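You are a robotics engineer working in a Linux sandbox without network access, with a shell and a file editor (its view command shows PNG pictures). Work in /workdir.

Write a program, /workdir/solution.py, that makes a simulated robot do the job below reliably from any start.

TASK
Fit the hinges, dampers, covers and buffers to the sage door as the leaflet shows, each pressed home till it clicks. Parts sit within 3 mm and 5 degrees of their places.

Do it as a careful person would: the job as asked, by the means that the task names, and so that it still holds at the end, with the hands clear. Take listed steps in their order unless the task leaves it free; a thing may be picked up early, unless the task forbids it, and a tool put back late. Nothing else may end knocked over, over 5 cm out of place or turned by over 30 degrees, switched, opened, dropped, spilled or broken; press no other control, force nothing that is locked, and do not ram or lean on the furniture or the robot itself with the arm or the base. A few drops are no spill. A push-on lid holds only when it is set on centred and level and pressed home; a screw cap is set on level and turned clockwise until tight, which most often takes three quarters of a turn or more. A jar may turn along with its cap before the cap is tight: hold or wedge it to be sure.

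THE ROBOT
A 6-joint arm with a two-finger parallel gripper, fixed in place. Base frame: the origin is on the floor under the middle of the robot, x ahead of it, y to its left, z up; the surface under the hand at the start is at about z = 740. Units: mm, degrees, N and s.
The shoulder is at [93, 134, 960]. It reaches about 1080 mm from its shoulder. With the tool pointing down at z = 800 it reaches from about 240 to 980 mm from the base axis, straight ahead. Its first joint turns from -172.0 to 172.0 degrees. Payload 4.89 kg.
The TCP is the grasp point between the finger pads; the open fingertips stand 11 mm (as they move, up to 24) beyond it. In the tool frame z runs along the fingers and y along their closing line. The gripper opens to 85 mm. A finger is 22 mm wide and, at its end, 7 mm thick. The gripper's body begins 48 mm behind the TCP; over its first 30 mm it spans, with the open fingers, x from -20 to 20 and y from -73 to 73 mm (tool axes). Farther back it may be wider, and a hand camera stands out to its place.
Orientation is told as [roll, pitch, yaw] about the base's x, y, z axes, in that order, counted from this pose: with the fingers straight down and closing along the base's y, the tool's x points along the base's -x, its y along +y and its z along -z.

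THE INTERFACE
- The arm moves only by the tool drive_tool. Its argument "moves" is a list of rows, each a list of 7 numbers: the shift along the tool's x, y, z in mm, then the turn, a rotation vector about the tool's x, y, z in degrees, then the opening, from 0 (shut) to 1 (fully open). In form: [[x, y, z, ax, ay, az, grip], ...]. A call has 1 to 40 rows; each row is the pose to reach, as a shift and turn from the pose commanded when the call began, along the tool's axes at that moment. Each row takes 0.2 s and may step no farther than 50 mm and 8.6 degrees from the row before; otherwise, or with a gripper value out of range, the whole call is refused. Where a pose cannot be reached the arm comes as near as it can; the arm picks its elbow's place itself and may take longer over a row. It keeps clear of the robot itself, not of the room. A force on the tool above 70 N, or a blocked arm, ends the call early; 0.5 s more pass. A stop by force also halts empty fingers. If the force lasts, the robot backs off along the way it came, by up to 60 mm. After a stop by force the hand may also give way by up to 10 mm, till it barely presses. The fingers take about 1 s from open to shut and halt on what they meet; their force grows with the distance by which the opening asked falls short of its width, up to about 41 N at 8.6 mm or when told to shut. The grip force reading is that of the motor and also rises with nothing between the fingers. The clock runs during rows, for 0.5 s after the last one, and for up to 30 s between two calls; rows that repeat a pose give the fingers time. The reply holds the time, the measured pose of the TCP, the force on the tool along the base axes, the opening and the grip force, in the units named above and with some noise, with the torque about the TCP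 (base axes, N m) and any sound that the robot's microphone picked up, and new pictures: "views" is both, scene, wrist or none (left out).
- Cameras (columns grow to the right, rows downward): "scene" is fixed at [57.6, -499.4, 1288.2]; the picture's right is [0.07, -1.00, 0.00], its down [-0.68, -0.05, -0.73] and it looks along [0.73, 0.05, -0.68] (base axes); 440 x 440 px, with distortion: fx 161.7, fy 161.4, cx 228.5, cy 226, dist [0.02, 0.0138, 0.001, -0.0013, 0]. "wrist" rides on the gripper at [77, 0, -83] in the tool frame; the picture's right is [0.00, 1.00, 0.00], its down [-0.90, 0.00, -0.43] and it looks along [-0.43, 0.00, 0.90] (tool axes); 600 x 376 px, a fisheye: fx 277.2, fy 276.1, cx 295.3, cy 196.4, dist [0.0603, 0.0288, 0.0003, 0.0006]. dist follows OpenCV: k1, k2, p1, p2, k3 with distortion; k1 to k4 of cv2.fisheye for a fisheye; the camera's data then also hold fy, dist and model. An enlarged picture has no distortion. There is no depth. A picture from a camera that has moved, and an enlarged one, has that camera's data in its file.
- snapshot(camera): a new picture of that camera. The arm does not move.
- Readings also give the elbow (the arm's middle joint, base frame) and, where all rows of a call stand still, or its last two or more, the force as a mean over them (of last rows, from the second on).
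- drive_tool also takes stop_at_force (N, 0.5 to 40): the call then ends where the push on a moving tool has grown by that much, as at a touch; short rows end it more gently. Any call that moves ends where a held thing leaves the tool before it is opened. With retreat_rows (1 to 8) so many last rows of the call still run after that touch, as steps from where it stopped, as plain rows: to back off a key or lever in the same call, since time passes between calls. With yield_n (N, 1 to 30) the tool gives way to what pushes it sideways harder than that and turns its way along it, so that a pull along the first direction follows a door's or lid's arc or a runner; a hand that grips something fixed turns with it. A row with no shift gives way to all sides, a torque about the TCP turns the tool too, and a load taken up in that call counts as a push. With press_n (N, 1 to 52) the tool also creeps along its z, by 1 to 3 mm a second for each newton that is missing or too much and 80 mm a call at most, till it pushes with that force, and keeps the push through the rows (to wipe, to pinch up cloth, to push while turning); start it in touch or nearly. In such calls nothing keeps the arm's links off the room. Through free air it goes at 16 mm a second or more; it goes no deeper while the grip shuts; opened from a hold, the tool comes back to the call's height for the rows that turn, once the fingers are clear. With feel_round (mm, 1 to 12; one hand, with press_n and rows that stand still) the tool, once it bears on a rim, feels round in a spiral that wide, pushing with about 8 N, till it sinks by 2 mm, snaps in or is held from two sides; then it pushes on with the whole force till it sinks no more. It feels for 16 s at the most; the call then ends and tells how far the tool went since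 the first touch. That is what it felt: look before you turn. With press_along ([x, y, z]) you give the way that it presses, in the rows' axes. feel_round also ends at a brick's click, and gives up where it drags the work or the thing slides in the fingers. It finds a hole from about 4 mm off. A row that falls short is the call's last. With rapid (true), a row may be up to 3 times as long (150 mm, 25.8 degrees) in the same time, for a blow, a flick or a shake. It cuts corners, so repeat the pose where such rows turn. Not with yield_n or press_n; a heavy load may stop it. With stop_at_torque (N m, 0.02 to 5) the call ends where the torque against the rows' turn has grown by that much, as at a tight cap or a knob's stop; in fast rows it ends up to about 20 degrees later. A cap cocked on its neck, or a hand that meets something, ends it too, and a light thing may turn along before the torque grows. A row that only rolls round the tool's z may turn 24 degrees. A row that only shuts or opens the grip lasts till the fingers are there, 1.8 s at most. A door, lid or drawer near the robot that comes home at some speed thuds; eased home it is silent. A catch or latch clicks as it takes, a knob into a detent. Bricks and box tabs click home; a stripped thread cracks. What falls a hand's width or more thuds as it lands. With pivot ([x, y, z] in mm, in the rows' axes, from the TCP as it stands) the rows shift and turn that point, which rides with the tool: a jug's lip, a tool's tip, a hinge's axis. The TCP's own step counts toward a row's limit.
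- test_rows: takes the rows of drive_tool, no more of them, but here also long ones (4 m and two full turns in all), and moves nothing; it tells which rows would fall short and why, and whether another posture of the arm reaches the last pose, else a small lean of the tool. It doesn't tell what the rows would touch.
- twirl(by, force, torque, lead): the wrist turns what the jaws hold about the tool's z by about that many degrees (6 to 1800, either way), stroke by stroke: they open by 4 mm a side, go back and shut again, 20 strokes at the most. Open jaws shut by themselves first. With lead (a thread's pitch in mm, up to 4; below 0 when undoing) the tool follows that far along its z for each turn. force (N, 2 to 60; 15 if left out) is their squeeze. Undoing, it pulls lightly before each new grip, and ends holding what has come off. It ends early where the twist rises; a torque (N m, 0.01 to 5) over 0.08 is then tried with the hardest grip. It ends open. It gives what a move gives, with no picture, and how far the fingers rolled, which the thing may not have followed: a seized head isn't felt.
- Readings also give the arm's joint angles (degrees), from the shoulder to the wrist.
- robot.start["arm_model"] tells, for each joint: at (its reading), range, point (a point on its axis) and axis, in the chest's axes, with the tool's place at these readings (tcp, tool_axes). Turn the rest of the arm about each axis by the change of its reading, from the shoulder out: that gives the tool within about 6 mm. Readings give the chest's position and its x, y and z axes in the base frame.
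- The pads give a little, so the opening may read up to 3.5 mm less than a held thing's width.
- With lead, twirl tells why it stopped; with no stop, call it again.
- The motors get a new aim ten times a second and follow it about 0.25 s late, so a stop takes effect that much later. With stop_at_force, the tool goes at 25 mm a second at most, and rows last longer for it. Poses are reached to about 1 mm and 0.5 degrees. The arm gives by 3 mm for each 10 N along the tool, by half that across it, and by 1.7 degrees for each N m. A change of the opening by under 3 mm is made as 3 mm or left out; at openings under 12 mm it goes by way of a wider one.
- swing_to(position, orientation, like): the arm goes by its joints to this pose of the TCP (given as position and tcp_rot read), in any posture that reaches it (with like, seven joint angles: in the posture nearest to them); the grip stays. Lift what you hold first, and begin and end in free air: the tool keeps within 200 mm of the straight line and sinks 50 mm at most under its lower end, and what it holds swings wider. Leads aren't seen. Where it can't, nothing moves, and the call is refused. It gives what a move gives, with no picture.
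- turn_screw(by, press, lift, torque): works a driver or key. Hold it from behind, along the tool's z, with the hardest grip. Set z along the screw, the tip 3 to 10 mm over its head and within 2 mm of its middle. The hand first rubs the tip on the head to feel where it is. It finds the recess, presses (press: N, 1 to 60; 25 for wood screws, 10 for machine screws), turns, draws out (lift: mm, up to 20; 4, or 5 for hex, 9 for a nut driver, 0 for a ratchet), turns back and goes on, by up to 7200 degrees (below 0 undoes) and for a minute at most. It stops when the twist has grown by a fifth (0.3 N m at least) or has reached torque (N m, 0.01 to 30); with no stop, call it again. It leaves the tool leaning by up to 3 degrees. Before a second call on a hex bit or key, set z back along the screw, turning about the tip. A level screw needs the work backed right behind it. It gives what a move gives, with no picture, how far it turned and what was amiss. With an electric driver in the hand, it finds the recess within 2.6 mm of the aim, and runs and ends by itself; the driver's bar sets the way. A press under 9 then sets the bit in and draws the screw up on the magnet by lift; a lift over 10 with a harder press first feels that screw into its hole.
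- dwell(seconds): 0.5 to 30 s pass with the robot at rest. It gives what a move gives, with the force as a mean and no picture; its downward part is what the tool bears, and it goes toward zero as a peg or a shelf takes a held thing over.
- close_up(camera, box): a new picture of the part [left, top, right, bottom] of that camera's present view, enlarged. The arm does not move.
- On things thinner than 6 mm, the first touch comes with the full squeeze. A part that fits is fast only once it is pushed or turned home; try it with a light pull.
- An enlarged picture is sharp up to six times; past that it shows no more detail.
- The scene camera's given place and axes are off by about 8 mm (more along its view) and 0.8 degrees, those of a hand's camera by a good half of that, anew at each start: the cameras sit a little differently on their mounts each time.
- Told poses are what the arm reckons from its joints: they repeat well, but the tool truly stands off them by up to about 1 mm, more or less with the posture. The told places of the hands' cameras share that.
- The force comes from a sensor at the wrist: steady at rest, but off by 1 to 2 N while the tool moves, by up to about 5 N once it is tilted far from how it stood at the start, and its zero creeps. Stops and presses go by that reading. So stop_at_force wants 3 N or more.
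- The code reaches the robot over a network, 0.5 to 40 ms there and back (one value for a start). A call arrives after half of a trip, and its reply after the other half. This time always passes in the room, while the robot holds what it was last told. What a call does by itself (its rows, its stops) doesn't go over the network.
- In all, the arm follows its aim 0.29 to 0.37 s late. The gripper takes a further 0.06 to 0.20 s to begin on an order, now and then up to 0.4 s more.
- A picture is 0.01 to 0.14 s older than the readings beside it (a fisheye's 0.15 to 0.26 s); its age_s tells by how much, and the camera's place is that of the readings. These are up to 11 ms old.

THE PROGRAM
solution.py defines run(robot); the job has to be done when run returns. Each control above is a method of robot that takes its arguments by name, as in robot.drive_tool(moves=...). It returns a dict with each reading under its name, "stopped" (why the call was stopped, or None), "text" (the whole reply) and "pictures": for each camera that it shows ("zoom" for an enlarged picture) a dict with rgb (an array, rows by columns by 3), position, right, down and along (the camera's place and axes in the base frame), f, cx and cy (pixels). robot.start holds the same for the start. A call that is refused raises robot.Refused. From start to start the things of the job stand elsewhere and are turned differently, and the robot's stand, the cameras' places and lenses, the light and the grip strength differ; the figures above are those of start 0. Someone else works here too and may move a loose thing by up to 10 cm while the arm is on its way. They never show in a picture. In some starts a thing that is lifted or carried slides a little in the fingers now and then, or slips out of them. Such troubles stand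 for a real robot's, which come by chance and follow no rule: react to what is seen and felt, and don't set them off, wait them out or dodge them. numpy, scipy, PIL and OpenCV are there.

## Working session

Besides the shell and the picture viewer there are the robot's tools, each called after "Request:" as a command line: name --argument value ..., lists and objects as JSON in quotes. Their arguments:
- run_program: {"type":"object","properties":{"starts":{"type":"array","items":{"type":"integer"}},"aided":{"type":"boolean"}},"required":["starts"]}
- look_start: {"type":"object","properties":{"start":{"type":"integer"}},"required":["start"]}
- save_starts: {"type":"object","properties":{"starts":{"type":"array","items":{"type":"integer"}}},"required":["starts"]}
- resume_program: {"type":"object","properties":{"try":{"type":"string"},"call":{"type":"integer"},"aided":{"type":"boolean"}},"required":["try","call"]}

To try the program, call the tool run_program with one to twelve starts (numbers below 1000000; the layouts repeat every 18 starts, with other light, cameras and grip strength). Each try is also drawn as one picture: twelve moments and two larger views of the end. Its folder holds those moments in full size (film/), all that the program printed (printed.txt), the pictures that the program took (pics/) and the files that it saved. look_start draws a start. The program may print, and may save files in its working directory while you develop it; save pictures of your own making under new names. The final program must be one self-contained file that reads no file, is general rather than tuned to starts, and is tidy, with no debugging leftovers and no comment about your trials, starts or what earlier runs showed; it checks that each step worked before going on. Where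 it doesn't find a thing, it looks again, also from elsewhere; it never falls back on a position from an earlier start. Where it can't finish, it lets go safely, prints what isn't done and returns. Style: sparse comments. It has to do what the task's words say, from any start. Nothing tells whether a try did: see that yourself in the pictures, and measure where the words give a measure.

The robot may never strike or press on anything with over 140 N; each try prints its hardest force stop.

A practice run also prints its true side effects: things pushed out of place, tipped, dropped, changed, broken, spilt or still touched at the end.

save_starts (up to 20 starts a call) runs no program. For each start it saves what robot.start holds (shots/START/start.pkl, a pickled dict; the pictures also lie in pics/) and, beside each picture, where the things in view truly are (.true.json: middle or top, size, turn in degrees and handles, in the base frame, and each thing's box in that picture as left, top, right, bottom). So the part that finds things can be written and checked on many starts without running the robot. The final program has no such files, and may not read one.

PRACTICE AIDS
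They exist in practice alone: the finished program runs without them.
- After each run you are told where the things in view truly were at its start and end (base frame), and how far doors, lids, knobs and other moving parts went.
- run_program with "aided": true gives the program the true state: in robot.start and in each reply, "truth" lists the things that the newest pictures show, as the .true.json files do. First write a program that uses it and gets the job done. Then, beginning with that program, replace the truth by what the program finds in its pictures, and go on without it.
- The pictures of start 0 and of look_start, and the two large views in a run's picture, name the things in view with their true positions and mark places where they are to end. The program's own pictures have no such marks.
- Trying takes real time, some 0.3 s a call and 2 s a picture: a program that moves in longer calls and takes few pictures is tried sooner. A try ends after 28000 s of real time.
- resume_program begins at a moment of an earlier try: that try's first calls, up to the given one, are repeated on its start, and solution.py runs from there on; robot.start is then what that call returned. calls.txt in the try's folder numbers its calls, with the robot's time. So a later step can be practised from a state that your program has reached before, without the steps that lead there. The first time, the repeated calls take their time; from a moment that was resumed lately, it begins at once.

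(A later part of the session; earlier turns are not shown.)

```bash
cd /workdir && ls && cat mk.sh && wc -l src/*.py && cat src/a_geom.py src/b_shape.py src/c_models.py
```

```text
base.py
base2.py
dev.py
fitprim.py
fix4.npy
kin.py
mk.sh
mont.py
pics
runs
sheet.py
shots
solution.py
src
start0
t1.py
t2.out
t2.py
t3.py
t4.py
t5.py
view
x_survey.py
#!/bin/bash
cat /workdir/src/*.py "$@" > /workdir/solution.py
   67 src/a_geom.py
  105 src/b_shape.py
   50 src/c_models.py
  137 src/d_view.py
  168 src/e_arm.py
  113 src/f_room.py
   82 src/g_door.py
  722 total
import numpy as np
import cv2
from scipy.spatial.transform import Rotation

EX, EY, EZ = np.eye(3)


# ---------------------------------------------------------------- frames

def pose(p=(0, 0, 0), R=None):
    T = np.eye(4)
    T[:3, 3] = p
    if R is not None:
        T[:3, :3] = R
    return T


def shift(x, y, z):
    return pose((x, y, z))


def spin(vector):
    return cv2.Rodrigues(np.radians(np.asarray(vector, float)))[0]


def turn(axis, degrees):
    return pose(R=spin(axis * degrees))


def nudge(x):
    return pose(x[:3], spin(x[3:6]))


def twist(T):
    """The shift and the rotation vector (degrees) of a pose."""
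    return np.r_[T[:3, 3], Rotation.from_matrix(T[:3, :3]).as_rotvec(degrees=True)]


def inv(T):
    return pose(-T[:3, :3].T @ T[:3, 3], T[:3, :3].T)


def apply(T, points):
    return np.asarray(points, float) @ T[:3, :3].T + T[:3, 3]


def unit(v):
    v = np.asarray(v, float)
    return v / (np.linalg.norm(v, axis=-1, keepdims=True) + 1e-12)


def norm(v):
    return float(np.linalg.norm(v))


def heading(v):
    return float(np.degrees(np.arctan2(v[1], v[0])))


def flat(x, y, z, yaw):
    return shift(x, y, z) @ turn(EZ, yaw)


def angle(a, b):
    return float(np.degrees(np.arccos(np.clip(unit(a) @ unit(b), -1, 1))))


# ---------------------------------------------------------------- shapes

class Prism:
    """A convex prism with rounded edges, and sample points along those edges.

    tone is -1 for a body darker than what lies round it, 1 for a lighter one, 0 if unknown.
    """

    def __init__(self, outline, z0, z1, r=0.0, at=None, tone=0, weight=1.0, crease=0.0, gap=1.5):
        at = np.eye(4) if at is None else at
        a = np.asarray(outline, float)
        b = np.roll(a, -1, 0)
        along = np.c_[unit(b - a), np.zeros(len(a))]
        out = np.cross(along, EZ)
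        self.solid = z1 - z0 > 0.3
        z0, z1 = z0 + r, z1 - r
        rows = []
        for i in range(len(a)):
            n = max(1, round(norm(b[i] - a[i]) / gap))
            for s in (np.arange(n) + 0.5) / n:
                xy = a[i] + s * (b[i] - a[i])
                if self.solid:
                    rows.append([*xy, z1, *along[i], *out[i], *EZ, crease])
                    rows.append([*xy, z0, *along[i], *out[i], *-EZ, crease])
                else:
                    rows.append([*xy, z1, *along[i], *(0.01 * out[i] - EZ), *EZ, 0])
            n = int((z1 - z0) / gap)
            sharp = out[i] @ out[i - 1] < 0.5
            for s in (np.arange(n) + 0.5) / max(n, 1):
                rows.append([*a[i], z0 + s * (z1 - z0), *EZ, *out[i], *out[i - 1], crease * sharp])
        rows = np.array(rows)
        R = at[:3, :3]
        self.table = np.c_[apply(at, rows[:, :3]), rows[:, 3:6] @ R.T, rows[:, 6:9] @ R.T, rows[:, 9:12] @ R.T,
                           rows[:, 12], np.tile([r, tone, weight], (len(rows), 1))]
        self.normals = np.vstack([out, EZ, -EZ]) @ R.T
        self.offsets = np.r_[(out[:, :2] * a).sum(1), z1, -z0] + r + self.normals @ at[:3, 3]
        self.corners = apply(at, np.vstack([np.c_[a + r * unit(out + np.roll(out, 1, 0))[:, :2], np.full(len(a), z)]
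                                            for z in (z0 - r, z1 + r)]))

    def span(self, eye, points, grow):
        """Where the rays from eye through points enter and leave, as shares of their length."""
        rate = (points - eye) @ self.normals.T
        room = self.offsets + grow - self.normals @ eye
        with np.errstate(divide="ignore", invalid="ignore"):
            t = room / rate
        return np.where(rate < 0, t, -np.inf).max(1), np.where(rate >= 0, t, np.inf).min(1)


def box(x0, x1, y0, y1, z0, z1, r=0.0, **kw):
    return Prism([(x0 + r, y0 + r), (x1 - r, y0 + r), (x1 - r, y1 - r), (x0 + r, y1 - r)], z0, z1, r, **kw)


def cylinder(x, y, radius, z0, z1, r=0.0, sides=28, **kw):
    a = np.arange(sides) * 2 * np.pi / sides
    radius = (radius - r) / np.cos(np.pi / sides)
    return Prism(np.c_[x + radius * np.cos(a), y + radius * np.sin(a)], z0, z1, r, **kw)


def plate(x0, x1, y0, y1, z0, z1, corner, r=0.0, **kw):
    outline = []
    for k, (x, y) in enumerate([(x1 - corner, y1 - corner), (x0 + corner, y1 - corner),
                                (x0 + corner, y0 + corner), (x1 - corner, y0 + corner)]):
        a = np.radians(90 * k + np.linspace(0, 90, 5))
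        outline += list(np.c_[x + (corner - r) * np.cos(a), y + (corner - r) * np.sin(a)])
    return Prism(outline, z0, z1, r, **kw)


class Shape:
    """A body made of prisms. Of a plain one, only the outer silhouette shows in a picture."""

    def __init__(self, prisms, plain=False):
        self.prisms, self.plain = prisms, plain
        self.table = np.vstack([p.table for p in prisms])
        self.owner = np.concatenate([np.full(len(p.table), i) for i, p in enumerate(prisms)])
        self.corners = np.vstack([p.corners for p in prisms])
        self.middle = (self.corners.min(0) + self.corners.max(0)) / 2

    def hides(self, eye, points, grow):
        hidden = np.zeros(len(points), bool)
        for prism in self.prisms:
            near, far = prism.span(eye, points, grow)
            hidden |= (near < far) & (near < 1) & (far > 0)
        return hidden

    def edges(self, eye):
        """The edge points in sight from eye, with their outward directions, tones and weights."""
        t = self.table
        ray = unit(t[:, :3] - eye)
        front1, front2 = (ray * t[:, 6:9]).sum(1) < 0, (ray * t[:, 9:12]).sum(1) < 0
        rim = front1 != front2
        keep = (rim | (front1 & front2 & (t[:, 12] > 0))) & (t[:, 15] > 0)
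        t, ray, rim, owner = t[keep], ray[keep], rim[keep], self.owner[keep]
        both = unit(t[:, 6:9] + t[:, 9:12])
        side = unit(np.cross(t[:, 3:6], ray))
        side *= np.where(rim, np.sign((side * both).sum(1)), np.sign((side * t[:, 6:9]).sum(1)))[:, None]
        points = t[:, :3] + t[:, 13:14] * np.where(rim[:, None], side, both)
        keep = np.ones(len(t), bool)
        for i, prism in enumerate(self.prisms):
            if prism.solid:
                near, far = prism.span(eye, points, -0.05)
                keep &= ~((near < far) & ((near < 1) | self.plain) & (owner != i))
        weight = t[:, 15] * np.where(rim, 1, t[:, 12])
        return points[keep], t[keep, 3:6], side[keep], t[keep, 14], weight[keep]


# ---------------------------------------------------------------- the things of the job
# The door's frame: its top face's middle, y toward the hinge edge. A part's frame is parallel to
# that once the part is fitted.

TABLE = 740.0
DOOR_HEIGHT = 46.0
BORES = [(-110, 87.5), (110, 87.5)]
BUFFER_HOLES = [(-150, -85), (150, -85)]


def hole(x, y, radius, **kw):
    return cylinder(x, y, radius, -0.01, 0, sides=48 if radius > 10 else 24, tone=-1, **kw)


BORE = Shape([hole(0, 0, 17.5), hole(-22.5, -9.5, 4), hole(22.5, -9.5, 4)])
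BUFFER_HOLE = Shape([hole(0, 0, 2.5)])
DOOR_HOLES = Shape([hole(x + dx, y + dy, r) for x, y in BORES for dx, dy, r in ((0, 0, 17.5), (-22.5, -9.5, 4), (22.5, -9.5, 4))]
                   + [hole(x, y, 2.5) for x, y in BUFFER_HOLES])
DOOR = Shape(DOOR_HOLES.prisms + [box(-180, 180, -110, 110, -0.01, 0, gap=4, weight=0.5)])
JIG = [box(-180, 180, -110, -55, -46, 0, gap=99), box(-180, 180, 55, 110, -46, 0, gap=99),
       box(-180, -125, -110, 110, -46, 0, gap=99), box(125, 180, -110, 110, -46, 0, gap=99),
       box(-201, 201, -61, 61, -46, -6, gap=99), box(-101, 101, -130, 0, -46, -6, gap=99),
       box(-152, 152, 0, 122, -46, -6, gap=99), box(-206, 206, -134, 172, -46, -37, gap=99),
       box(-118, -102, 121, 163, -46, 8, gap=99), box(102, 118, 121, 163, -46, 8, gap=99)]
REST = Shape([box(-95, 95, -70, 70, 0, 12, 0.5, crease=1, gap=4), box(-80, 80, 50.5, 65, 12, 32, 0.5, crease=1, gap=4)])

HINGE = Shape([plate(-31, 31, -21, -1, 0, 2, 5, 0.3),
               cylinder(0, 0, 17.2, -11.5, 0, 1.5, sides=36),
               box(-8.9, 8.9, 10.3, 78, 8, 22, 0.6),
               box(-6.4, 6.4, 2.2, 15, 0, 12.5, 1.2, weight=0.5),
               box(-11, 11, -1, 14, 0, 0.29, tone=-1),
               *[cylinder(x, -9.5, 3.9, 2, 3.5, 0.2, sides=16) for x in (-22.5, 22.5)],
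               *[cylinder(x, -9.5, 3.6, -10, 0, 0.8, sides=16) for x in (-22.5, 22.5)],
               *[cylinder(0, y, 3.4, 22, 22.1, sides=16, tone=-1, weight=2) for y in (30, 60)],
               *[box(-7.6, 7.6, y - 1, y + 1, 21, 24, 0.7, weight=0.3) for y in (12.3, 45.3, 76.3)]])
CUP_COVER = Shape([box(-33.8, 33.8, -11.3, 11.3, 0, 4.5, 2, tone=-1),
                   box(-33.8, 33.8, -11.3, -9.3, -3.5, 0, 0.7, tone=-1),
                   box(-33.8, -31.8, -9.3, 11.3, -3.5, 0, 0.7, tone=-1),
                   box(31.8, 33.8, -9.3, 11.3, -3.5, 0, 0.7, tone=-1)], plain=True)
DAMPER = Shape([box(-11.7, 11.7, -14.9, 14.9, 0, 13.1, 1.1),
                box(-11.7, -9.7, -14.9, 14.9, -7.8, 0, 0.6, tone=-1),
                box(9.7, 11.7, -14.9, 14.9, -7.8, 0, 0.6, tone=-1),
                cylinder(0, 7.7, 3.1, 14, 23, 0.4, sides=16, at=turn(EX, 90))], plain=True)
ARM_COVER = Shape([box(-11.7, 11.7, -13.9, 13.9, 0, 3.5, 1.7, tone=-1),
                   box(-11.7, -9.7, -13.9, 13.9, -8, 0, 0.6, tone=-1),
                   box(9.7, 11.7, -13.9, 13.9, -8, 0, 0.6, tone=-1)], plain=True)
BUFFER = Shape([cylinder(0, 0, 6.2, 2, 9.2, 2.7, sides=24), cylinder(0, 0, 6.2, 0, 6, 0.1, sides=24),
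                cylinder(0, 0, 2.4, -7, 0, 0.8, sides=12)], plain=True)
```

```bash
cd /workdir && cat src/d_view.py src/e_arm.py
```

```text
# ---------------------------------------------------------------- pictures

class View:
    """A picture with its camera. fix is the camera's true pose as seen from its told one."""

    def __init__(self, picture, fix=None):
        axes = np.c_[picture["right"], picture["down"], picture["along"]]
        self.told = pose(picture["position"], Rotation.from_matrix(axes).as_matrix())
        self.pose = self.told if fix is None else self.told @ fix
        self.rgb = np.asarray(picture["rgb"])
        self.f = np.array([picture["f"], picture.get("fy", picture["f"])], float)
        self.centre = np.array([picture["cx"], picture["cy"]], float)
        self.fisheye = picture.get("model") == "fisheye"
        self.dist = np.asarray(picture.get("dist", np.zeros(5)), float)
        self.size = np.array(self.rgb.shape[1::-1])
        self.blurred = {}

    def pixels(self, q):
        """Points in the camera's frame, as pixels."""
        q = np.atleast_2d(q)
        k = self.dist
        if self.fisheye:
            r = np.hypot(q[:, 0], q[:, 1]) + 1e-9
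            a = np.arctan2(r, q[:, 2])
            xy = q[:, :2] * (a * (1 + k[0] * a ** 2 + k[1] * a ** 4 + k[2] * a ** 6 + k[3] * a ** 8) / r)[:, None]
        else:
            xy = q[:, :2] / np.maximum(q[:, 2:], 1e-3)
            if k.any():
                x, y = xy.T
                r2 = x * x + y * y
                xy = xy * (1 + k[0] * r2 + k[1] * r2 ** 2 + k[4] * r2 ** 3)[:, None] + np.c_[
                    2 * k[2] * x * y + k[3] * (r2 + 2 * x * x), k[2] * (r2 + 2 * y * y) + 2 * k[3] * x * y]
        return xy * self.f + self.centre

    def project(self, points):
        return self.pixels(apply(inv(self.pose), points))

    def rays(self, uv):
        """The ways from the camera through the pixels of an enlarged picture."""
        xy = (np.atleast_2d(uv) - self.centre) / self.f
        return unit(np.c_[xy, np.ones(len(xy))]) @ self.pose[:3, :3].T

    def onto(self, uv, z):
        rays = self.rays(uv)
        return self.pose[:3, 3] + rays * ((z - self.pose[2, 3]) / rays[:, 2:])

    def inside(self, uv, margin=0):
        return np.all((uv >= margin) & (uv <= self.size - 1 - margin), axis=-1)

    def tones(self, blur):
        """Lightness and two hues, on a scale that hardly depends on the light's strength."""
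        if blur not in self.blurred:
            r, g, b = np.log(cv2.GaussianBlur(self.rgb.astype(np.float32), (0, 0), blur) + 40).transpose(2, 0, 1)
            self.blurred[blur] = np.dstack([(r + g + b) / 3, 1.5 * (r - b), 3 * (g - (r + b) / 2)])
        return self.blurred[blur]

    def plan(self, frame, x0, x1, y0, y1, step):
        """The picture laid out on the xy plane of a frame, and which of its cells are in view."""
        x, y = np.meshgrid(np.arange(x0, x1, step), np.arange(y0, y1, step))
        q = apply(inv(self.pose) @ frame, np.c_[x.ravel(), y.ravel(), np.zeros(x.size)])
        uv = self.pixels(q).astype(np.float32).reshape(*x.shape, 2)
        seen = self.inside(uv, 1) & (unit(q)[:, 2] > 0.45).reshape(x.shape)
        return cv2.remap(self.rgb, uv[..., 0], uv[..., 1], cv2.INTER_LINEAR), seen


def match_edges(view, shape, T, reach, screens=()):
    """Finds the picture's edges within reach (mm) of those of a shape at T in the camera's frame.

    screens are (shape, pose in the camera's frame) of what may stand in front of it.
    """
    points, along, side, tone, weight = shape.edges(inv(T)[:3, 3])
    q = apply(T, points)
    uv = view.pixels(q)
    keep = view.inside(uv, 4)
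    for other, at in screens:
        back = inv(at)
        keep &= ~other.hides(back[:3, 3], apply(back, q), 0.4)
    if keep.sum() < 6:
        return None
    points, along, side, tone, weight, q, uv = (v[keep] for v in (points, along, side, tone, weight, q, uv))
    tangent = unit(view.pixels(q + 0.1 * along @ T[:3, :3].T) - uv)
    normal = np.c_[-tangent[:, 1], tangent[:, 0]]
    normal *= np.sign(((view.pixels(q + 0.1 * side @ T[:3, :3].T) - uv) * normal).sum(1))[:, None]
    scale = view.f[0] / np.median(q[:, 2])
    n = int(max(3, reach * scale))
    blur = 1.0 if n < 9 else 1.6
    steps = np.arange(-n - 2, n + 3)
    image = view.tones(blur)
    profile = 0
    for off in (-3, -1.5, 0, 1.5, 3):
        at = (uv[:, None] + steps[None, :, None] * normal[:, None] + off * tangent[:, None]).astype(np.float32)
        profile = profile + cv2.remap(image, at[..., 0], at[..., 1], cv2.INTER_LINEAR, borderMode=cv2.BORDER_REPLICATE) / 5
    slope = (profile[:, 2:] - profile[:, :-2]) * (0.8 + blur)
    strength = np.linalg.norm(slope, axis=2) * np.where(slope[..., 0] * tone[:, None] > 0, 0.15, 1)
    left, mid, right = strength[:, :-2], strength[:, 1:-1], strength[:, 2:]
    merit = np.sqrt(mid) * (mid >= left) * (mid >= right) * np.exp(-0.7 * (steps[2:-2] / n) ** 2)
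    best = merit.argmax(1)
    rows = np.arange(len(best))
    a, b, c = left[rows, best], mid[rows, best], right[rows, best]
    found = steps[2:-2][best] + np.clip((c - a) / (2 * (2 * b - a - c) + 1e-9), -0.5, 0.5)
    sure = np.clip((b - 0.04) / 0.12, 0, 1) * (merit[rows, best] > 0)
    return dict(points=points, normal=normal, goal=((uv + found[:, None] * normal) * normal).sum(1),
                weight=weight, sure=sure, scale=scale, uv=uv, found=found)


def align(jobs, place, spread, reaches):
    """Fits a model to the edges in some pictures.

    jobs are (view, shape, screens); place(x) gives each shape's pose in its camera's frame; spread
    is how far each of the numbers x may stray from zero. Returns x and the share of edges that fit.
    """
    spread = np.asarray(spread, float)
    x = np.zeros(len(spread))
    for reach in reaches:
        found = [match_edges(view, shape, T, reach, screens) for (view, shape, screens), T in zip(jobs, place(x))]
        used = [m for m in found if m]
        if not used:
            return x, 0.0
        weight = np.concatenate([m["weight"] for m in used])
        sure = np.concatenate([m["sure"] for m in used])

        def misses(x):
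            return np.concatenate([((job[0].pixels(apply(T, m["points"])) * m["normal"]).sum(1) - m["goal"]) / m["scale"]
                                   for job, T, m in zip(jobs, place(x), found) if m])

        miss = misses(x)
        slope = np.array([(misses(x + 1e-3 * e) - miss) / 1e-3 for e in np.eye(len(x))]).T
        step = np.zeros(len(x))
        for width in np.maximum(reach * np.array([0.7, 0.45, 0.3, 0.2]), 0.12):
            w = weight * sure / (1 + ((miss + slope @ step) / width) ** 2) ** 2 / (0.35 + 0.3 * reach) ** 2
            step = -np.linalg.solve(slope.T @ (slope * w[:, None]) + np.diag(spread ** -2),
                                    slope.T @ (w * miss) + x * spread ** -2)
        x = x + step
    near = np.concatenate([np.full(len(m["sure"]), max(0.3, 1.2 / m["scale"])) for m in used])
    return x, float((weight * sure * (np.abs(misses(x)) < near)).sum() / weight.sum())


# ---------------------------------------------------------------- the arm

DOWN = np.diag([-1.0, 1.0, -1.0])
OPEN = 85.0


def fingertip(width):
    """How far the fingertips stand beyond the TCP at an opening."""
    return np.sqrt(57.15 ** 2 - (width / 2 - 4.9) ** 2) - 32.3


def hand_balls(width):
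    """The hand as rows of x, y, z and radius, in the tool's frame."""
    tip, half = fingertip(width), width / 2
    balls = [(88, 0, -98, 27), (55, 0, -115, 14), (0, 0, -100, 42), (0, 0, -150, 42), (0, 0, -195, 42)]
    balls += [(-50, y, z, 10) for y in (-7, 7) for z in (-86, -112)]
    for s in (-1, 1):
        balls += [(x, s * y, tip - back, 0) for x in (-11, 0, 11) for y in (half, half + 7) for back in (0, 8)]
        balls += [(x, s * (half + 6), tip - back, 6) for x in (-5, 5) for back in (16, 28)]
        balls += [(x, s * (half + 17), tip - 48, 14) for x in (-5, 5)]
        balls += [(0, s * (45 + half / 4), -62, 20), (0, s * 15, -66, 20)]
    return np.array(balls, float)


def finger_shape(width):
    """What of the hand can hide things from its camera."""
    tip, half = fingertip(width), width / 2
    parts = []
    for s in (-1, 1):
        for x, y0, y1, z0, z1 in ((11, 0, 7.5, -38, 0), (9, 7, 14, -38, -6), (15, 2, 34, -75, -36)):
            a, b = sorted((s * (half + y0), s * (half + y1)))
            parts.append(box(-x, x, a, b, tip + z0, tip + z1, gap=99))
    return Shape(parts)


class Kinematics:
    """Joint angles and tool poses of the arm, with its elbow up."""

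    def __init__(self, start):
        model = start["arm_model"]
        used = [0, 1, 3, 4, 5, 6]
        points, axes = np.array(model["point"])[used], np.array(model["axis"])[used]
        self.low, self.high = np.array(model["range"], float)[used].T
        self.base = np.array(start["chest position"]) + points[0]
        across = unit(axes[1])
        planar = points - np.outer(points @ across, across)
        self.upper, self.fore = norm(planar[2] - planar[1]), norm(planar[3] - planar[2])
        self.offset = (points[4] - points[0]) @ across
        self.link = abs((points[5] - points[4]) @ unit(axes[4]))
        self.length = (model["tcp"] - points[4]) @ unit(axes[5])

    def forward(self, q):
        """The tool's pose, and balls round the wrist and the forearm."""
        a = np.radians(q)
        out = np.array([np.cos(a[0]), np.sin(a[0]), 0])
        across = np.array([-out[1], out[0], 0])
        elbow = self.base + self.upper * (np.sin(a[1]) * out + np.cos(a[1]) * EZ)
        wrist = elbow + self.fore * (np.sin(a[1] + a[2]) * out + np.cos(a[1] + a[2]) * EZ)
        c, s = np.cos(a[3] - a[1] - a[2]), np.sin(a[3] - a[1] - a[2])
        link = c * out + s * EZ
        z = np.sin(a[4]) * (s * out - c * EZ) + np.cos(a[4]) * across
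        x = -np.cos(a[5]) * link - np.sin(a[5]) * np.cross(z, link)
        corner = wrist + self.offset * across
        hub = corner + self.link * link
        balls = np.c_[[hub - 15 * z, corner - 15 * link, wrist, 0.7 * wrist + 0.3 * elbow], [52, 52, 58, 45]]
        return pose(hub + self.length * z, np.c_[x, np.cross(z, x), z]), balls

    def inverse(self, T, side=1):
        """The joint angles for a pose, with the wrist bent to one side, or None if out of reach."""
        z = T[:3, 2]
        hub = T[:3, 3] - self.length * z - self.base
        far = np.hypot(hub[0], hub[1])
        if far < self.offset + 20:
            return None
        q0 = np.arctan2(hub[1], hub[0]) - np.arcsin(self.offset / far)
        out = np.array([np.cos(q0), np.sin(q0), 0])
        across = np.array([-out[1], out[0], 0])
        link = side * np.cross(z, across)
        bend = norm(link)
        link = unit(link)
        wrist = hub - self.link * link
        c = ((wrist @ out) ** 2 + wrist[2] ** 2 - self.upper ** 2 - self.fore ** 2) / (2 * self.upper * self.fore)
        if abs(c) > 1:
            return None
        q2 = np.arccos(c)
        q1 = np.arctan2(wrist @ out, wrist[2]) - np.arctan2(self.fore * np.sin(q2), self.upper + self.fore * c)
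        q = np.degrees([q0, q1, q2, q1 + q2 + np.arctan2(link[2], link @ out), np.arctan2(side * bend, z @ across),
                        np.arctan2(-T[:3, 0] @ np.cross(z, link), -T[:3, 0] @ link)])
        q[3] = (q[3] + 76) % 360 - 76
        return q

    def solve(self, T, side=1, spare=1.0):
        """As inverse, but None also near a joint's limit or a stretched elbow."""
        q = self.inverse(T, side)
        margin = spare * np.array([3, 3, 14, 3, 3, 2])
        if q is None or np.any(q < self.low + margin) or np.any(q > self.high - np.minimum(margin, 4)):
            return None
        return q


class Arm:
    """The robot's moves and pictures, in base-frame poses."""

    def __init__(self, robot):
        self.robot = robot
        self.kin = Kinematics(robot.start)
        self.take(robot.start)
        self.opening = min(self.width, OPEN)
        self.lens = View(robot.start["pictures"]["wrist"])
        self.mount = inv(self.tool) @ self.lens.told
        self.fix = np.eye(4)
        self.clicks = 0

    def take(self, reply):
        self.reply = reply
        self.tool = pose(reply["position"], Rotation.from_euler("xyz", reply["tcp_rot"], degrees=True).as_matrix() @ DOWN)
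        self.joints = np.delete(np.array(reply["joint angles"], float), 2)
        self.side = 1 if self.joints[4] > 0 else -1
        self.width = reply["gripper_width"]
        self.force = np.array(reply.get("mean force", reply["force"]), float)
        self.stopped = reply["stopped"]

    @property
    def eye(self):
        """The hand camera's pose in the tool's frame."""
        return self.mount @ self.fix

    def drive(self, poses, opening=None, **options):
        if opening is not None:
            self.opening = float(np.clip(opening, 0, OPEN))
        back = inv(self.tool)
        rows = [[*map(float, twist(back @ T)), self.opening / OPEN] for T in poses]
        self.take(self.robot.drive_tool(moves=rows, **options))
        self.clicks += "click" in self.reply["text"].lower()
        return not self.stopped

    def line(self, goal, step=40.0, start=None):
        """Poses along the straight way to goal."""
        start = self.tool if start is None else start
        way = twist(inv(start) @ goal)
        n = int(max(1, np.ceil(norm(way[:3]) / step), np.ceil(norm(way[3:]) / 7.5)))
        return [start @ nudge(way * k / n) for k in range(1, n + 1)]

    def follow(self, poses, opening=None, settle=1, **options):
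        """Drives through any number of poses. False if something stopped the arm."""
        poses = list(poses) + [poses[-1]] * settle
        while poses:
            n = 1
            while n < min(len(poses), 40) and norm(twist(inv(self.tool) @ poses[n])[3:]) < 150:
                n += 1
            if not self.drive(poses[:n], opening, **options):
                return False
            poses = poses[n:]
        return True

    def picture(self, points, margin=10):
        """An enlarged picture of the hand camera that holds these points."""
        uv = self.lens.pixels(apply(inv(self.tool @ self.eye), points))
        low, high = uv.min(0) - margin, uv.max(0) + margin
        half = np.minimum(np.maximum((high - low) / 2, 48), (self.lens.size - 2) / 2)
        middle = np.clip((low + high) / 2, half, self.lens.size - half)
        reply = self.robot.close_up(camera="wrist", box=[int(v) for v in np.r_[middle - half, middle + half]])
        view = View(reply["pictures"]["zoom"], self.fix)
        view.tool = view.told @ inv(self.mount)
        view.hand = (finger_shape(self.width), inv(self.eye))
        return view
```

```bash
cd /workdir && cat src/f_room.py src/g_door.py x_survey.py dev.py sheet.py
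```

```text
# ---------------------------------------------------------------- getting about

class Trouble(Exception):
    """A step that didn't work."""


class Room:
    """What the arm has to keep clear of, and ways round it."""

    def __init__(self, arm):
        self.arm = arm
        self.table = TABLE
        self.fixed = {}

    def add(self, name, prisms, at):
        normals = [p.normals @ at[:3, :3].T for p in prisms]
        self.fixed[name] = [(n, p.offsets + n @ at[:3, 3]) for n, p in zip(normals, prisms)]

    def distances(self, points, without=()):
        gap = points[:, 2] - self.table
        for name, blocks in self.fixed.items():
            if name not in without:
                for normals, offsets in blocks:
                    gap = np.minimum(gap, (points @ normals.T - offsets).max(1))
        return gap

    def clearance(self, q, balls, without=()):
        """The least gap of the arm at joint angles q, with these balls on its tool."""
        T, links = self.arm.kin.forward(q)
        points = np.vstack([apply(T, balls[:, :3]), links[:, :3]])
        return float((self.distances(points, without) - np.r_[balls[:, 3], links[:, 3] + 5]).min())

    def arc(self, qa, qb, pace):
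        """Joint angles evenly between two postures, each within a row of the last."""
        kin = self.arm.kin
        probes = [kin.forward(qa + (qb - qa) * k / 6)[0] for k in range(7)]
        steps = np.array([twist(inv(a) @ b) for a, b in zip(probes, probes[1:])])
        longest = max(np.linalg.norm(steps[:, :3], axis=1).max() / 44, np.linalg.norm(steps[:, 3:], axis=1).max() / 7.6)
        n = int(max(1, np.ceil(6 * longest / pace)))
        return [qa + (qb - qa) * k / n for k in range(1, n + 1)]

    def raised(self, T, z, side):
        """The posture for T lifted to z, drawn in as far as the reach asks."""
        kin = self.arm.kin
        inward = unit((kin.base - T[:3, 3]) * [1, 1, 0])
        for pull in (0, 10, 25, 50, 90):
            q = kin.solve(pose(inward * pull + EZ * max(0, z - T[2, 3])) @ T, side, 0.5)
            if q is not None:
                return q
        return None

    def route(self, goal, balls, margin):
        """The postures to pass on the lowest free way from here to goal."""
        arm, kin = self.arm, self.arm.kin
        first, last = kin.inverse(arm.tool, arm.side), kin.inverse(goal, arm.side)
        if last is None:
            return None
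        if first is None:
            first = arm.joints
        ends = [self.clearance(q, balls) for q in (first, last)]
        low = min(arm.tool[2, 3], goal[2, 3])
        for rise in (0, 20, 40, 65, 95, 130, 180, 240, 320):
            a, b = (first, last) if not rise else (self.raised(T, low + rise, arm.side) for T in (arm.tool, goal))
            if a is None or b is None:
                continue
            legs = [(first, a, min(margin, ends[0]) - 2), (a, b, margin if rise else min(margin, *ends) - 0.5),
                    (b, last, min(margin, ends[1]) - 2)]
            if all(self.clearance(q, balls) >= need for qa, qb, need in legs if np.abs(qa - qb).max() > 0.05
                   for q in self.arc(qa, qb, 0.45)):
                return [first, a, b, last]
        return None

    def travel(self, goal, opening=None, load=None, margin=14):
        """Goes to goal through free air. load is the points of a held thing, in the tool's frame."""
        arm = self.arm
        balls = np.vstack([hand_balls(w) for w in {arm.width, arm.width if opening is None else opening}])
        if load is not None:
            balls = np.vstack([balls, np.c_[load, np.zeros(len(load))]])
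        stops = self.route(goal, balls, margin)
        if stops is None:
            raise Trouble("no free way for the arm")
        pace = 2.0 if load is None else 1.0
        poses = []
        for qa, qb in zip(stops, stops[1:]):
            if np.abs(qa - qb).max() > 0.05:
                poses += poses[-1:] + [arm.kin.forward(q)[0] for q in self.arc(qa, qb, pace)]
        if not arm.follow(poses[:-1] + [goal], opening, settle=2, **({"rapid": True} if load is None else {})):
            raise Trouble("the arm was stopped on its way")
        if norm(arm.tool[:3, 3] - goal[:3, 3]) > 5:
            raise Trouble("the arm fell short")

    def viewpoint(self, target, distance, azimuth, elevation, above=12):
        """The tool's pose in which its camera looks along azimuth, down at target."""
        R = spin(EZ * azimuth) @ spin(EY * (elevation - above - 64.5)) @ DOWN
        ray = spin(EZ * azimuth) @ spin(EY * elevation) @ EX
        return pose(np.asarray(target) - distance * ray - R @ self.arm.eye[:3, 3], R)

    def look_at(self, target, distance, azimuths, elevations, above=12, cost=None):
        """Goes to the best free viewpoint. Earlier elevations are preferred, and little turning."""
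        arm, options = self.arm, []
        balls = hand_balls(OPEN)
        for rank, elevation in enumerate(elevations):
            for azimuth in azimuths:
                T = self.viewpoint(target, distance, azimuth, elevation, above)
                q = arm.kin.solve(T, arm.side)
                if q is not None and self.clearance(q, balls) > 25:
                    options.append((60 * rank + 0.2 * np.abs(q - arm.joints).max() + (cost(azimuth) if cost else 0), T))
        for _, T in sorted(options, key=lambda option: option[0])[:4]:
            if self.route(T, balls, 14):
                return self.travel(T, OPEN)
        raise Trouble("no place to look from")


# ---------------------------------------------------------------- the door

def ring(centre, radius, n=12):
    a = np.arange(n) * 2 * np.pi / n
    return np.asarray(centre) + radius * np.c_[np.cos(a), np.sin(a), np.zeros(n)]


def sage(rgb):
    r, g, b = np.log(cv2.GaussianBlur(rgb.astype(np.float32), (0, 0), 1.2) + 15).transpose(2, 0, 1)
    return (g > r) & (g > b - 0.02) & (g - (r + b) / 2 > 0.035) & (g > 4.1)


def door_blob(view, x0, x1, y0, y1, step):
    """The largest sage patch at the door's height: its outline, and the holes in it."""
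    rgb, seen = view.plan(shift(0, 0, TABLE + DOOR_HEIGHT), x0, x1, y0, y1, step)
    mask = cv2.morphologyEx((sage(rgb) & seen).astype(np.uint8), cv2.MORPH_OPEN, np.ones((3, 3)))
    outlines = cv2.findContours(mask, cv2.RETR_EXTERNAL, cv2.CHAIN_APPROX_NONE)[0]
    outlines = [o for o in outlines if 15000 < cv2.contourArea(o) * step ** 2 < 130000]
    return max(outlines, key=cv2.contourArea)[:, 0] * step + np.float32([x0, y0]) if outlines else None


def door_pose(view, near):
    """The door's pose from a picture that shows all of it."""
    outline = door_blob(view, near[0] - 400, near[0] + 400, near[1] - 400, near[1] + 400, 2)
    if outline is None:
        return None, near
    (x, y), (long, short), yaw = cv2.minAreaRect(outline.astype(np.float32))
    if long < short:
        long, short, yaw = short, long, yaw + 90
    if abs(long - 360) > 45 or abs(short - 220) > 45:
        return None, np.array([x, y])
    best = []
    for guess in (flat(x, y, TABLE + DOOR_HEIGHT, yaw + flip) for flip in (0, 180)):
        def place(d):
            return [inv(view.pose) @ guess @ flat(*d)]
        d, _ = align([(view, DOOR, [view.hand])], place, [10, 10, 10, 3], [10, 6, 4, 2.5, 1.5])
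        fitted = guess @ flat(*d)
        _, share = align([(view, DOOR_HOLES, [view.hand])], lambda e: [inv(view.pose) @ fitted @ nudge(e)], [2, 2, 2, 0.5, 0.5, 0.5], [3, 1.5])
        best.append((share, fitted))
    share, fitted = max(best, key=lambda b: b[0])
    return (fitted if share > 0.5 else None), np.array([x, y])


def find_door(arm, room):
    """Finds the door, first roughly from the scene camera, then from above."""
    outline = door_blob(View(arm.robot.start["pictures"]["scene"]), -300, 1100, -1100, 1100, 5)
    leads = [] if outline is None else [np.array(cv2.minAreaRect(outline.astype(np.float32))[0])]
    leads += [680 * np.array([np.cos(a), np.sin(a)]) for a in np.radians([0, 40, -40, 80, -80])]
    for near in leads:
        for _ in range(3):
            azimuth = heading(near)
            room.look_at([*near, TABLE + DOOR_HEIGHT], 400, [azimuth], [80, 70, 60], 10)
            view = arm.picture(ring([*near, TABLE + DOOR_HEIGHT], 290))
            door, seen = door_pose(view, near)
            if door is not None:
                return door, view
            if norm(seen - near) < 20:
                break
            near = seen
    raise Trouble("the door was not found")


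def calibrate(arm, room, door, first):
    """Finds how the hand camera truly sits, from the door's holes seen from several sides."""
    views = [first]
    ahead = heading(door[:3, 1])
    left, right = (apply(door, [*b, 0]) for b in BORES)
    for spot, azimuth, elevation in ((right, -85, 50), (right, 0, 78), (left, 0, 48), (left, 85, 50)):
        room.look_at(spot, 190, [ahead + azimuth * k for k in (1, 0.8, 0.6)], [elevation, 60, 70],
                     cost=lambda a: abs(a - ahead - azimuth))
        views.append(arm.picture(ring(spot, 42)))
    jobs = [(v, DOOR_HOLES, [v.hand]) for v in views]

    def place(x):
        return [inv(v.told @ nudge(x[:6])) @ door @ flat(*x[6:10]) for v in views]

    # the big bores' middles give a start that is near enough for the edges
    x, share = align(jobs, place, [6, 6, 8, 0.7, 0.7, 0.7, 8, 8, 8, 1], [12, 9, 6, 4, 2.5, 1.5, 1, 0.8])
    arm.fix = nudge(x[:6])
    return door @ flat(*x[6:10]), share


import pickle
def run(robot):
    arm=Arm(robot); room=Room(arm); T={}
    pic=arm.picture; n=[0]
    def picture(*a,**k):
        v=pic(*a,**k); pickle.dump(dict(told=v.told,rgb=v.rgb,f=v.f,centre=v.centre,tool=v.tool,width=arm.width,mount=arm.mount,fix=arm.fix),open(f'v{n[0]:03d}.pkl','wb')); n[0]+=1
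        return v
    arm.picture=picture
    room.table=TABLE+200
    door,first=find_door(arm,room)
    room.table=TABLE
    room.add('jig',JIG,door); room.add('leaflet',[box(-400,400,190,600,-46,230,gap=999)],door)
    door,share=calibrate(arm,room,door,first)
    truth={}
    for X,Y in ((-430,130),(-430,-120),(0,-200),(380,-120),(380,130)):
        c=apply(door,[X,Y,-46])
        room.look_at(c,420,[heading(c)+d for d in (0,-25,25)],[75,65,55,45],8,cost=lambda a:abs(a-heading(c)))
        arm.picture(ring(c,260))
    room.look_at(apply(door,[0,200,0]),450,[heading(door[:3,1])],[55,45],8)
    o=robot.snapshot(camera='wrist')
    pickle.dump(dict(door=door,fix=arm.fix,truth=o.get('truth')),open('door.pkl','wb'))
    np.set_printoptions(precision=2,suppress=True)
    print(twist(door),twist(arm.fix),share)
import pickle,glob,json,time,sys,os
for _f in sorted(glob.glob('/workdir/src/*.py')): exec(compile(open(_f).read(),_f,'exec'))
np.set_printoptions(precision=2,suppress=True,linewidth=170)
def load(f,fix=None):
    o=pickle.load(open(f,'rb')); v=View(list(o['pictures'].values())[0],fix); v.o=o; return v
def loadpng(f,fix=None):
    d=json.load(open(f[:-4]+'.json')); d['rgb']=cv2.imread(f)[...,::-1].copy(); return View(d,fix)
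def overlay(view,items,up=1,crop=False):
    im=cv2.resize(view.rgb[...,::-1],None,fx=up,fy=up,interpolation=cv2.INTER_CUBIC); allp=[]
    for shape,T,screens in items:
        m=match_edges(view,shape,T,0.6,screens)
        if m is None: continue
        allp.append(m['uv'])
        for uv,f,s in zip(m['uv'],m['found'],m['sure']):
            good=s>.3 and abs(f)<max(1.2,.3*m['scale'])
            cv2.circle(im,tuple(np.round(((uv+.5)*up-.5)*16).astype(int)),14,(0,255,0) if good else (0,0,255),-1,cv2.LINE_AA,4)
    if crop and allp:
        p=np.vstack(allp)*up; c=(p.min(0)+p.max(0))/2; h=int((p.max(0)-p.min(0)).max()/2+15)
        im=cv2.getRectSubPix(im,(2*h,2*h),tuple(map(float,c)))
    return im
def grid(ims,cols,out,size=None,labels=None):
    if size: ims=[cv2.resize(i,(size,int(size*i.shape[0]/i.shape[1])),interpolation=cv2.INTER_AREA if i.shape[1]>size else cv2.INTER_CUBIC) for i in ims]
    h=max(i.shape[0] for i in ims); w=max(i.shape[1] for i in ims); rows=(len(ims)+cols-1)//cols
    o=np.zeros((rows*h,cols*w,3),np.uint8)
    for k,i in enumerate(ims):
        o[k//cols*h:k//cols*h+i.shape[0],k%cols*w:k%cols*w+i.shape[1]]=i if i.ndim==3 else i[...,None]
        if labels: cv2.putText(o,str(labels[k]),(k%cols*w+4,k//cols*h+16),0,.5,(255,0,0),1,cv2.LINE_AA)
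    cv2.imwrite(out,o)
import sys,pickle,cv2,numpy as np
def sheet(out,files,cols,flip=False,size=None):
    ims=[]
    for f in files:
        if f.endswith('.pkl'):
            p=pickle.load(open(f,'rb'))['pictures']; im=list(p.values())[0]['rgb'][...,::-1].copy()
        else: im=cv2.imread(f)
        if flip: im=im[::-1,::-1].copy()
        if size: im=cv2.resize(im,(size,int(size*im.shape[0]/im.shape[1])),interpolation=cv2.INTER_AREA)
        cv2.putText(im,f.split('/')[-1][:-4],(4,16),0,.55,(0,0,255),1)
        ims.append(im)
    h=max(i.shape[0] for i in ims); w=max(i.shape[1] for i in ims)
    rows=(len(ims)+cols-1)//cols
    o=np.zeros((rows*h,cols*w,3),np.uint8)
    for k,i in enumerate(ims): o[k//cols*h:k//cols*h+i.shape[0],k%cols*w:k%cols*w+i.shape[1]]=i
    cv2.imwrite(out,o)
if __name__=='__main__':
    sheet(sys.argv[1],sys.argv[5:],int(sys.argv[2]),int(sys.argv[3]),int(sys.argv[4]))
```

View /workdir/start0/pics/000_scene.png

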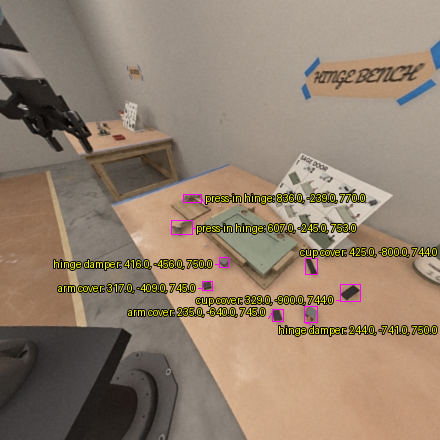

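```bash
cd /workdir && ls runs runs/008_start1 runs/008_start1/pics && cat runs/008_start1/calls.txt | cut -c1-200 && cat runs/008_start1/printed.txt | cut -c1-600; ls shots/4 shots/4/pics; cat shots/4/pics/*scene*.true.json | head -c 5000
```

```text
runs:
002_start1
003_start4
004_start4
005_start4
007_start4
008_start0
008_start1
008_start11

runs/008_start1:
calls.txt
door.pkl
film
film.png
pics
printed.txt
solution.py
v000.pkl
v001.pkl
v002.pkl
v003.pkl
v004.pkl
v005.pkl
v006.pkl
v007.pkl
v008.pkl
v009.pkl

runs/008_start1/pics:
000_scene.json
000_scene.png
000_wrist.json
000_wrist.png
002_zoom.json
002_zoom.png
004_zoom.json
004_zoom.png
007_zoom.json
007_zoom.png
009_zoom.json
009_zoom.png
011_zoom.json
011_zoom.png
014_zoom.json
014_zoom.png
016_zoom.json
016_zoom.png
018_zoom.json
018_zoom.png
021_zoom.json
021_zoom.png
023_zoom.json
023_zoom.png
025_wrist.json
025_wrist.png
1 2.1 s drive_tool
2 2.1 s close_up
3 4.7 s drive_tool
4 4.7 s close_up
5 7.0 s drive_tool
6 7.1 s close_up
7 8.9 s drive_tool
8 8.9 s close_up
9 11.4 s drive_tool
10 11.4 s close_up
11 13.8 s drive_tool
12 13.8 s close_up
13 15.5 s drive_tool
14 15.5 s close_up
15 17.8 s drive_tool
16 17.9 s close_up
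17 20.0 s drive_tool
18 20.0 s close_up
19 21.9 s drive_tool
20 21.9 s close_up
21 24.2 s drive_tool
22 24.2 s snapshot
[484.76 484.76 788.66   0.     0.   -44.89] [-1.71 -1.66 -6.78  0.13 -0.32 -0.04] 0.9331140350877193
shots/4:
pics
start.pkl

shots/4/pics:
000_scene.json
000_scene.png
000_scene.true.json
000_wrist.json
000_wrist.png
000_wrist.true.json
{"time_s": 0.0, "things": [{"name": "press-in hinge", "centre": [822.0, 578.0, 756.0], "size": [62.0, 99.0, 36.0], "yaw": -177.0, "tilt": 28, "foot_top_z": [714.0, 797.0], "box": [126, 219, 152, 234]}, {"name": "press-in hinge", "centre": [516.0, 499.0, 753.0], "size": [62.0, 99.0, 36.0], "yaw": 54.0, "tilt": 17, "foot_top_z": [721.0, 785.0], "box": [179, 263, 197, 293]}, {"name": "cup cover", "centre": [681.0, -190.0, 744.0], "size": [68.0, 23.0, 8.0], "yaw": -73.0, "tilt": 0, "foot_top_z": [740.0, 748.0], "box": [295, 179, 307, 189]}, {"name": "cup cover", "centre": [612.0, -325.0, 744.0], "size": [68.0, 23.0, 8.0], "yaw": 1.0, "tilt": 0, "foot_top_z": [740.0, 748.0], "box": [325, 178, 338, 188]}, {"name": "hinge damper", "centre": [427.0, 4.0, 750.0], "size": [24.0, 38.0, 21.0], "yaw": 111.0, "tilt": 0, "foot_top_z": [740.0, 761.0], "box": [303, 233, 314, 243]}, {"name": "hinge damper", "centre": [841.0, -161.0, 750.0], "size": [24.0, 38.0, 21.0], "yaw": 41.0, "tilt": 0, "foot_top_z": [740.0, 761.0], "box": [274, 164, 280, 171]}, {"name": "arm cover", "centre": [506.0, 76.0, 745.0], "size": [24.0, 28.0, 11.0], "yaw": 3.0, "tilt": 0, "foot_top_z": [740.0, 751.0], "box": [277, 228, 285, 235]}, {"name": "arm cover", "centre": [754.0, -339.0, 745.0], "size": [24.0, 28.0, 11.0], "yaw": 144.0, "tilt": 0, "foot_top_z": [740.0, 751.0], "box": [310, 163, 317, 168]}, {"name": "door buffer", "centre": [761.0, 402.0, 746.0], "size":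 [12.0, 12.0, 16.0], "yaw": 68.0, "tilt": 91, "foot_top_z": [740.0, 753.0]}, {"name": "door buffer", "centre": [493.0, 356.0, 746.0], "size": [12.0, 12.0, 16.0], "yaw": -169.0, "tilt": 91, "foot_top_z": [740.0, 753.0]}, {"name": "bored sage door", "centre": [685.0, 150.0, 776.0], "size": [360.0, 220.0, 19.0], "yaw": -90.0, "tilt": 0, "foot_top_z": [767.0, 786.0], "box": [195, 175, 292, 243]}]}
```

```bash
cd /workdir && python3 sheet.py view/s1.png 3 0 520 runs/008_start1/pics/0{02,04,07,09,11,14,16,18,21,23}_zoom.png runs/008_start1/pics/025_wrist.png
```

```text
(no output)
```

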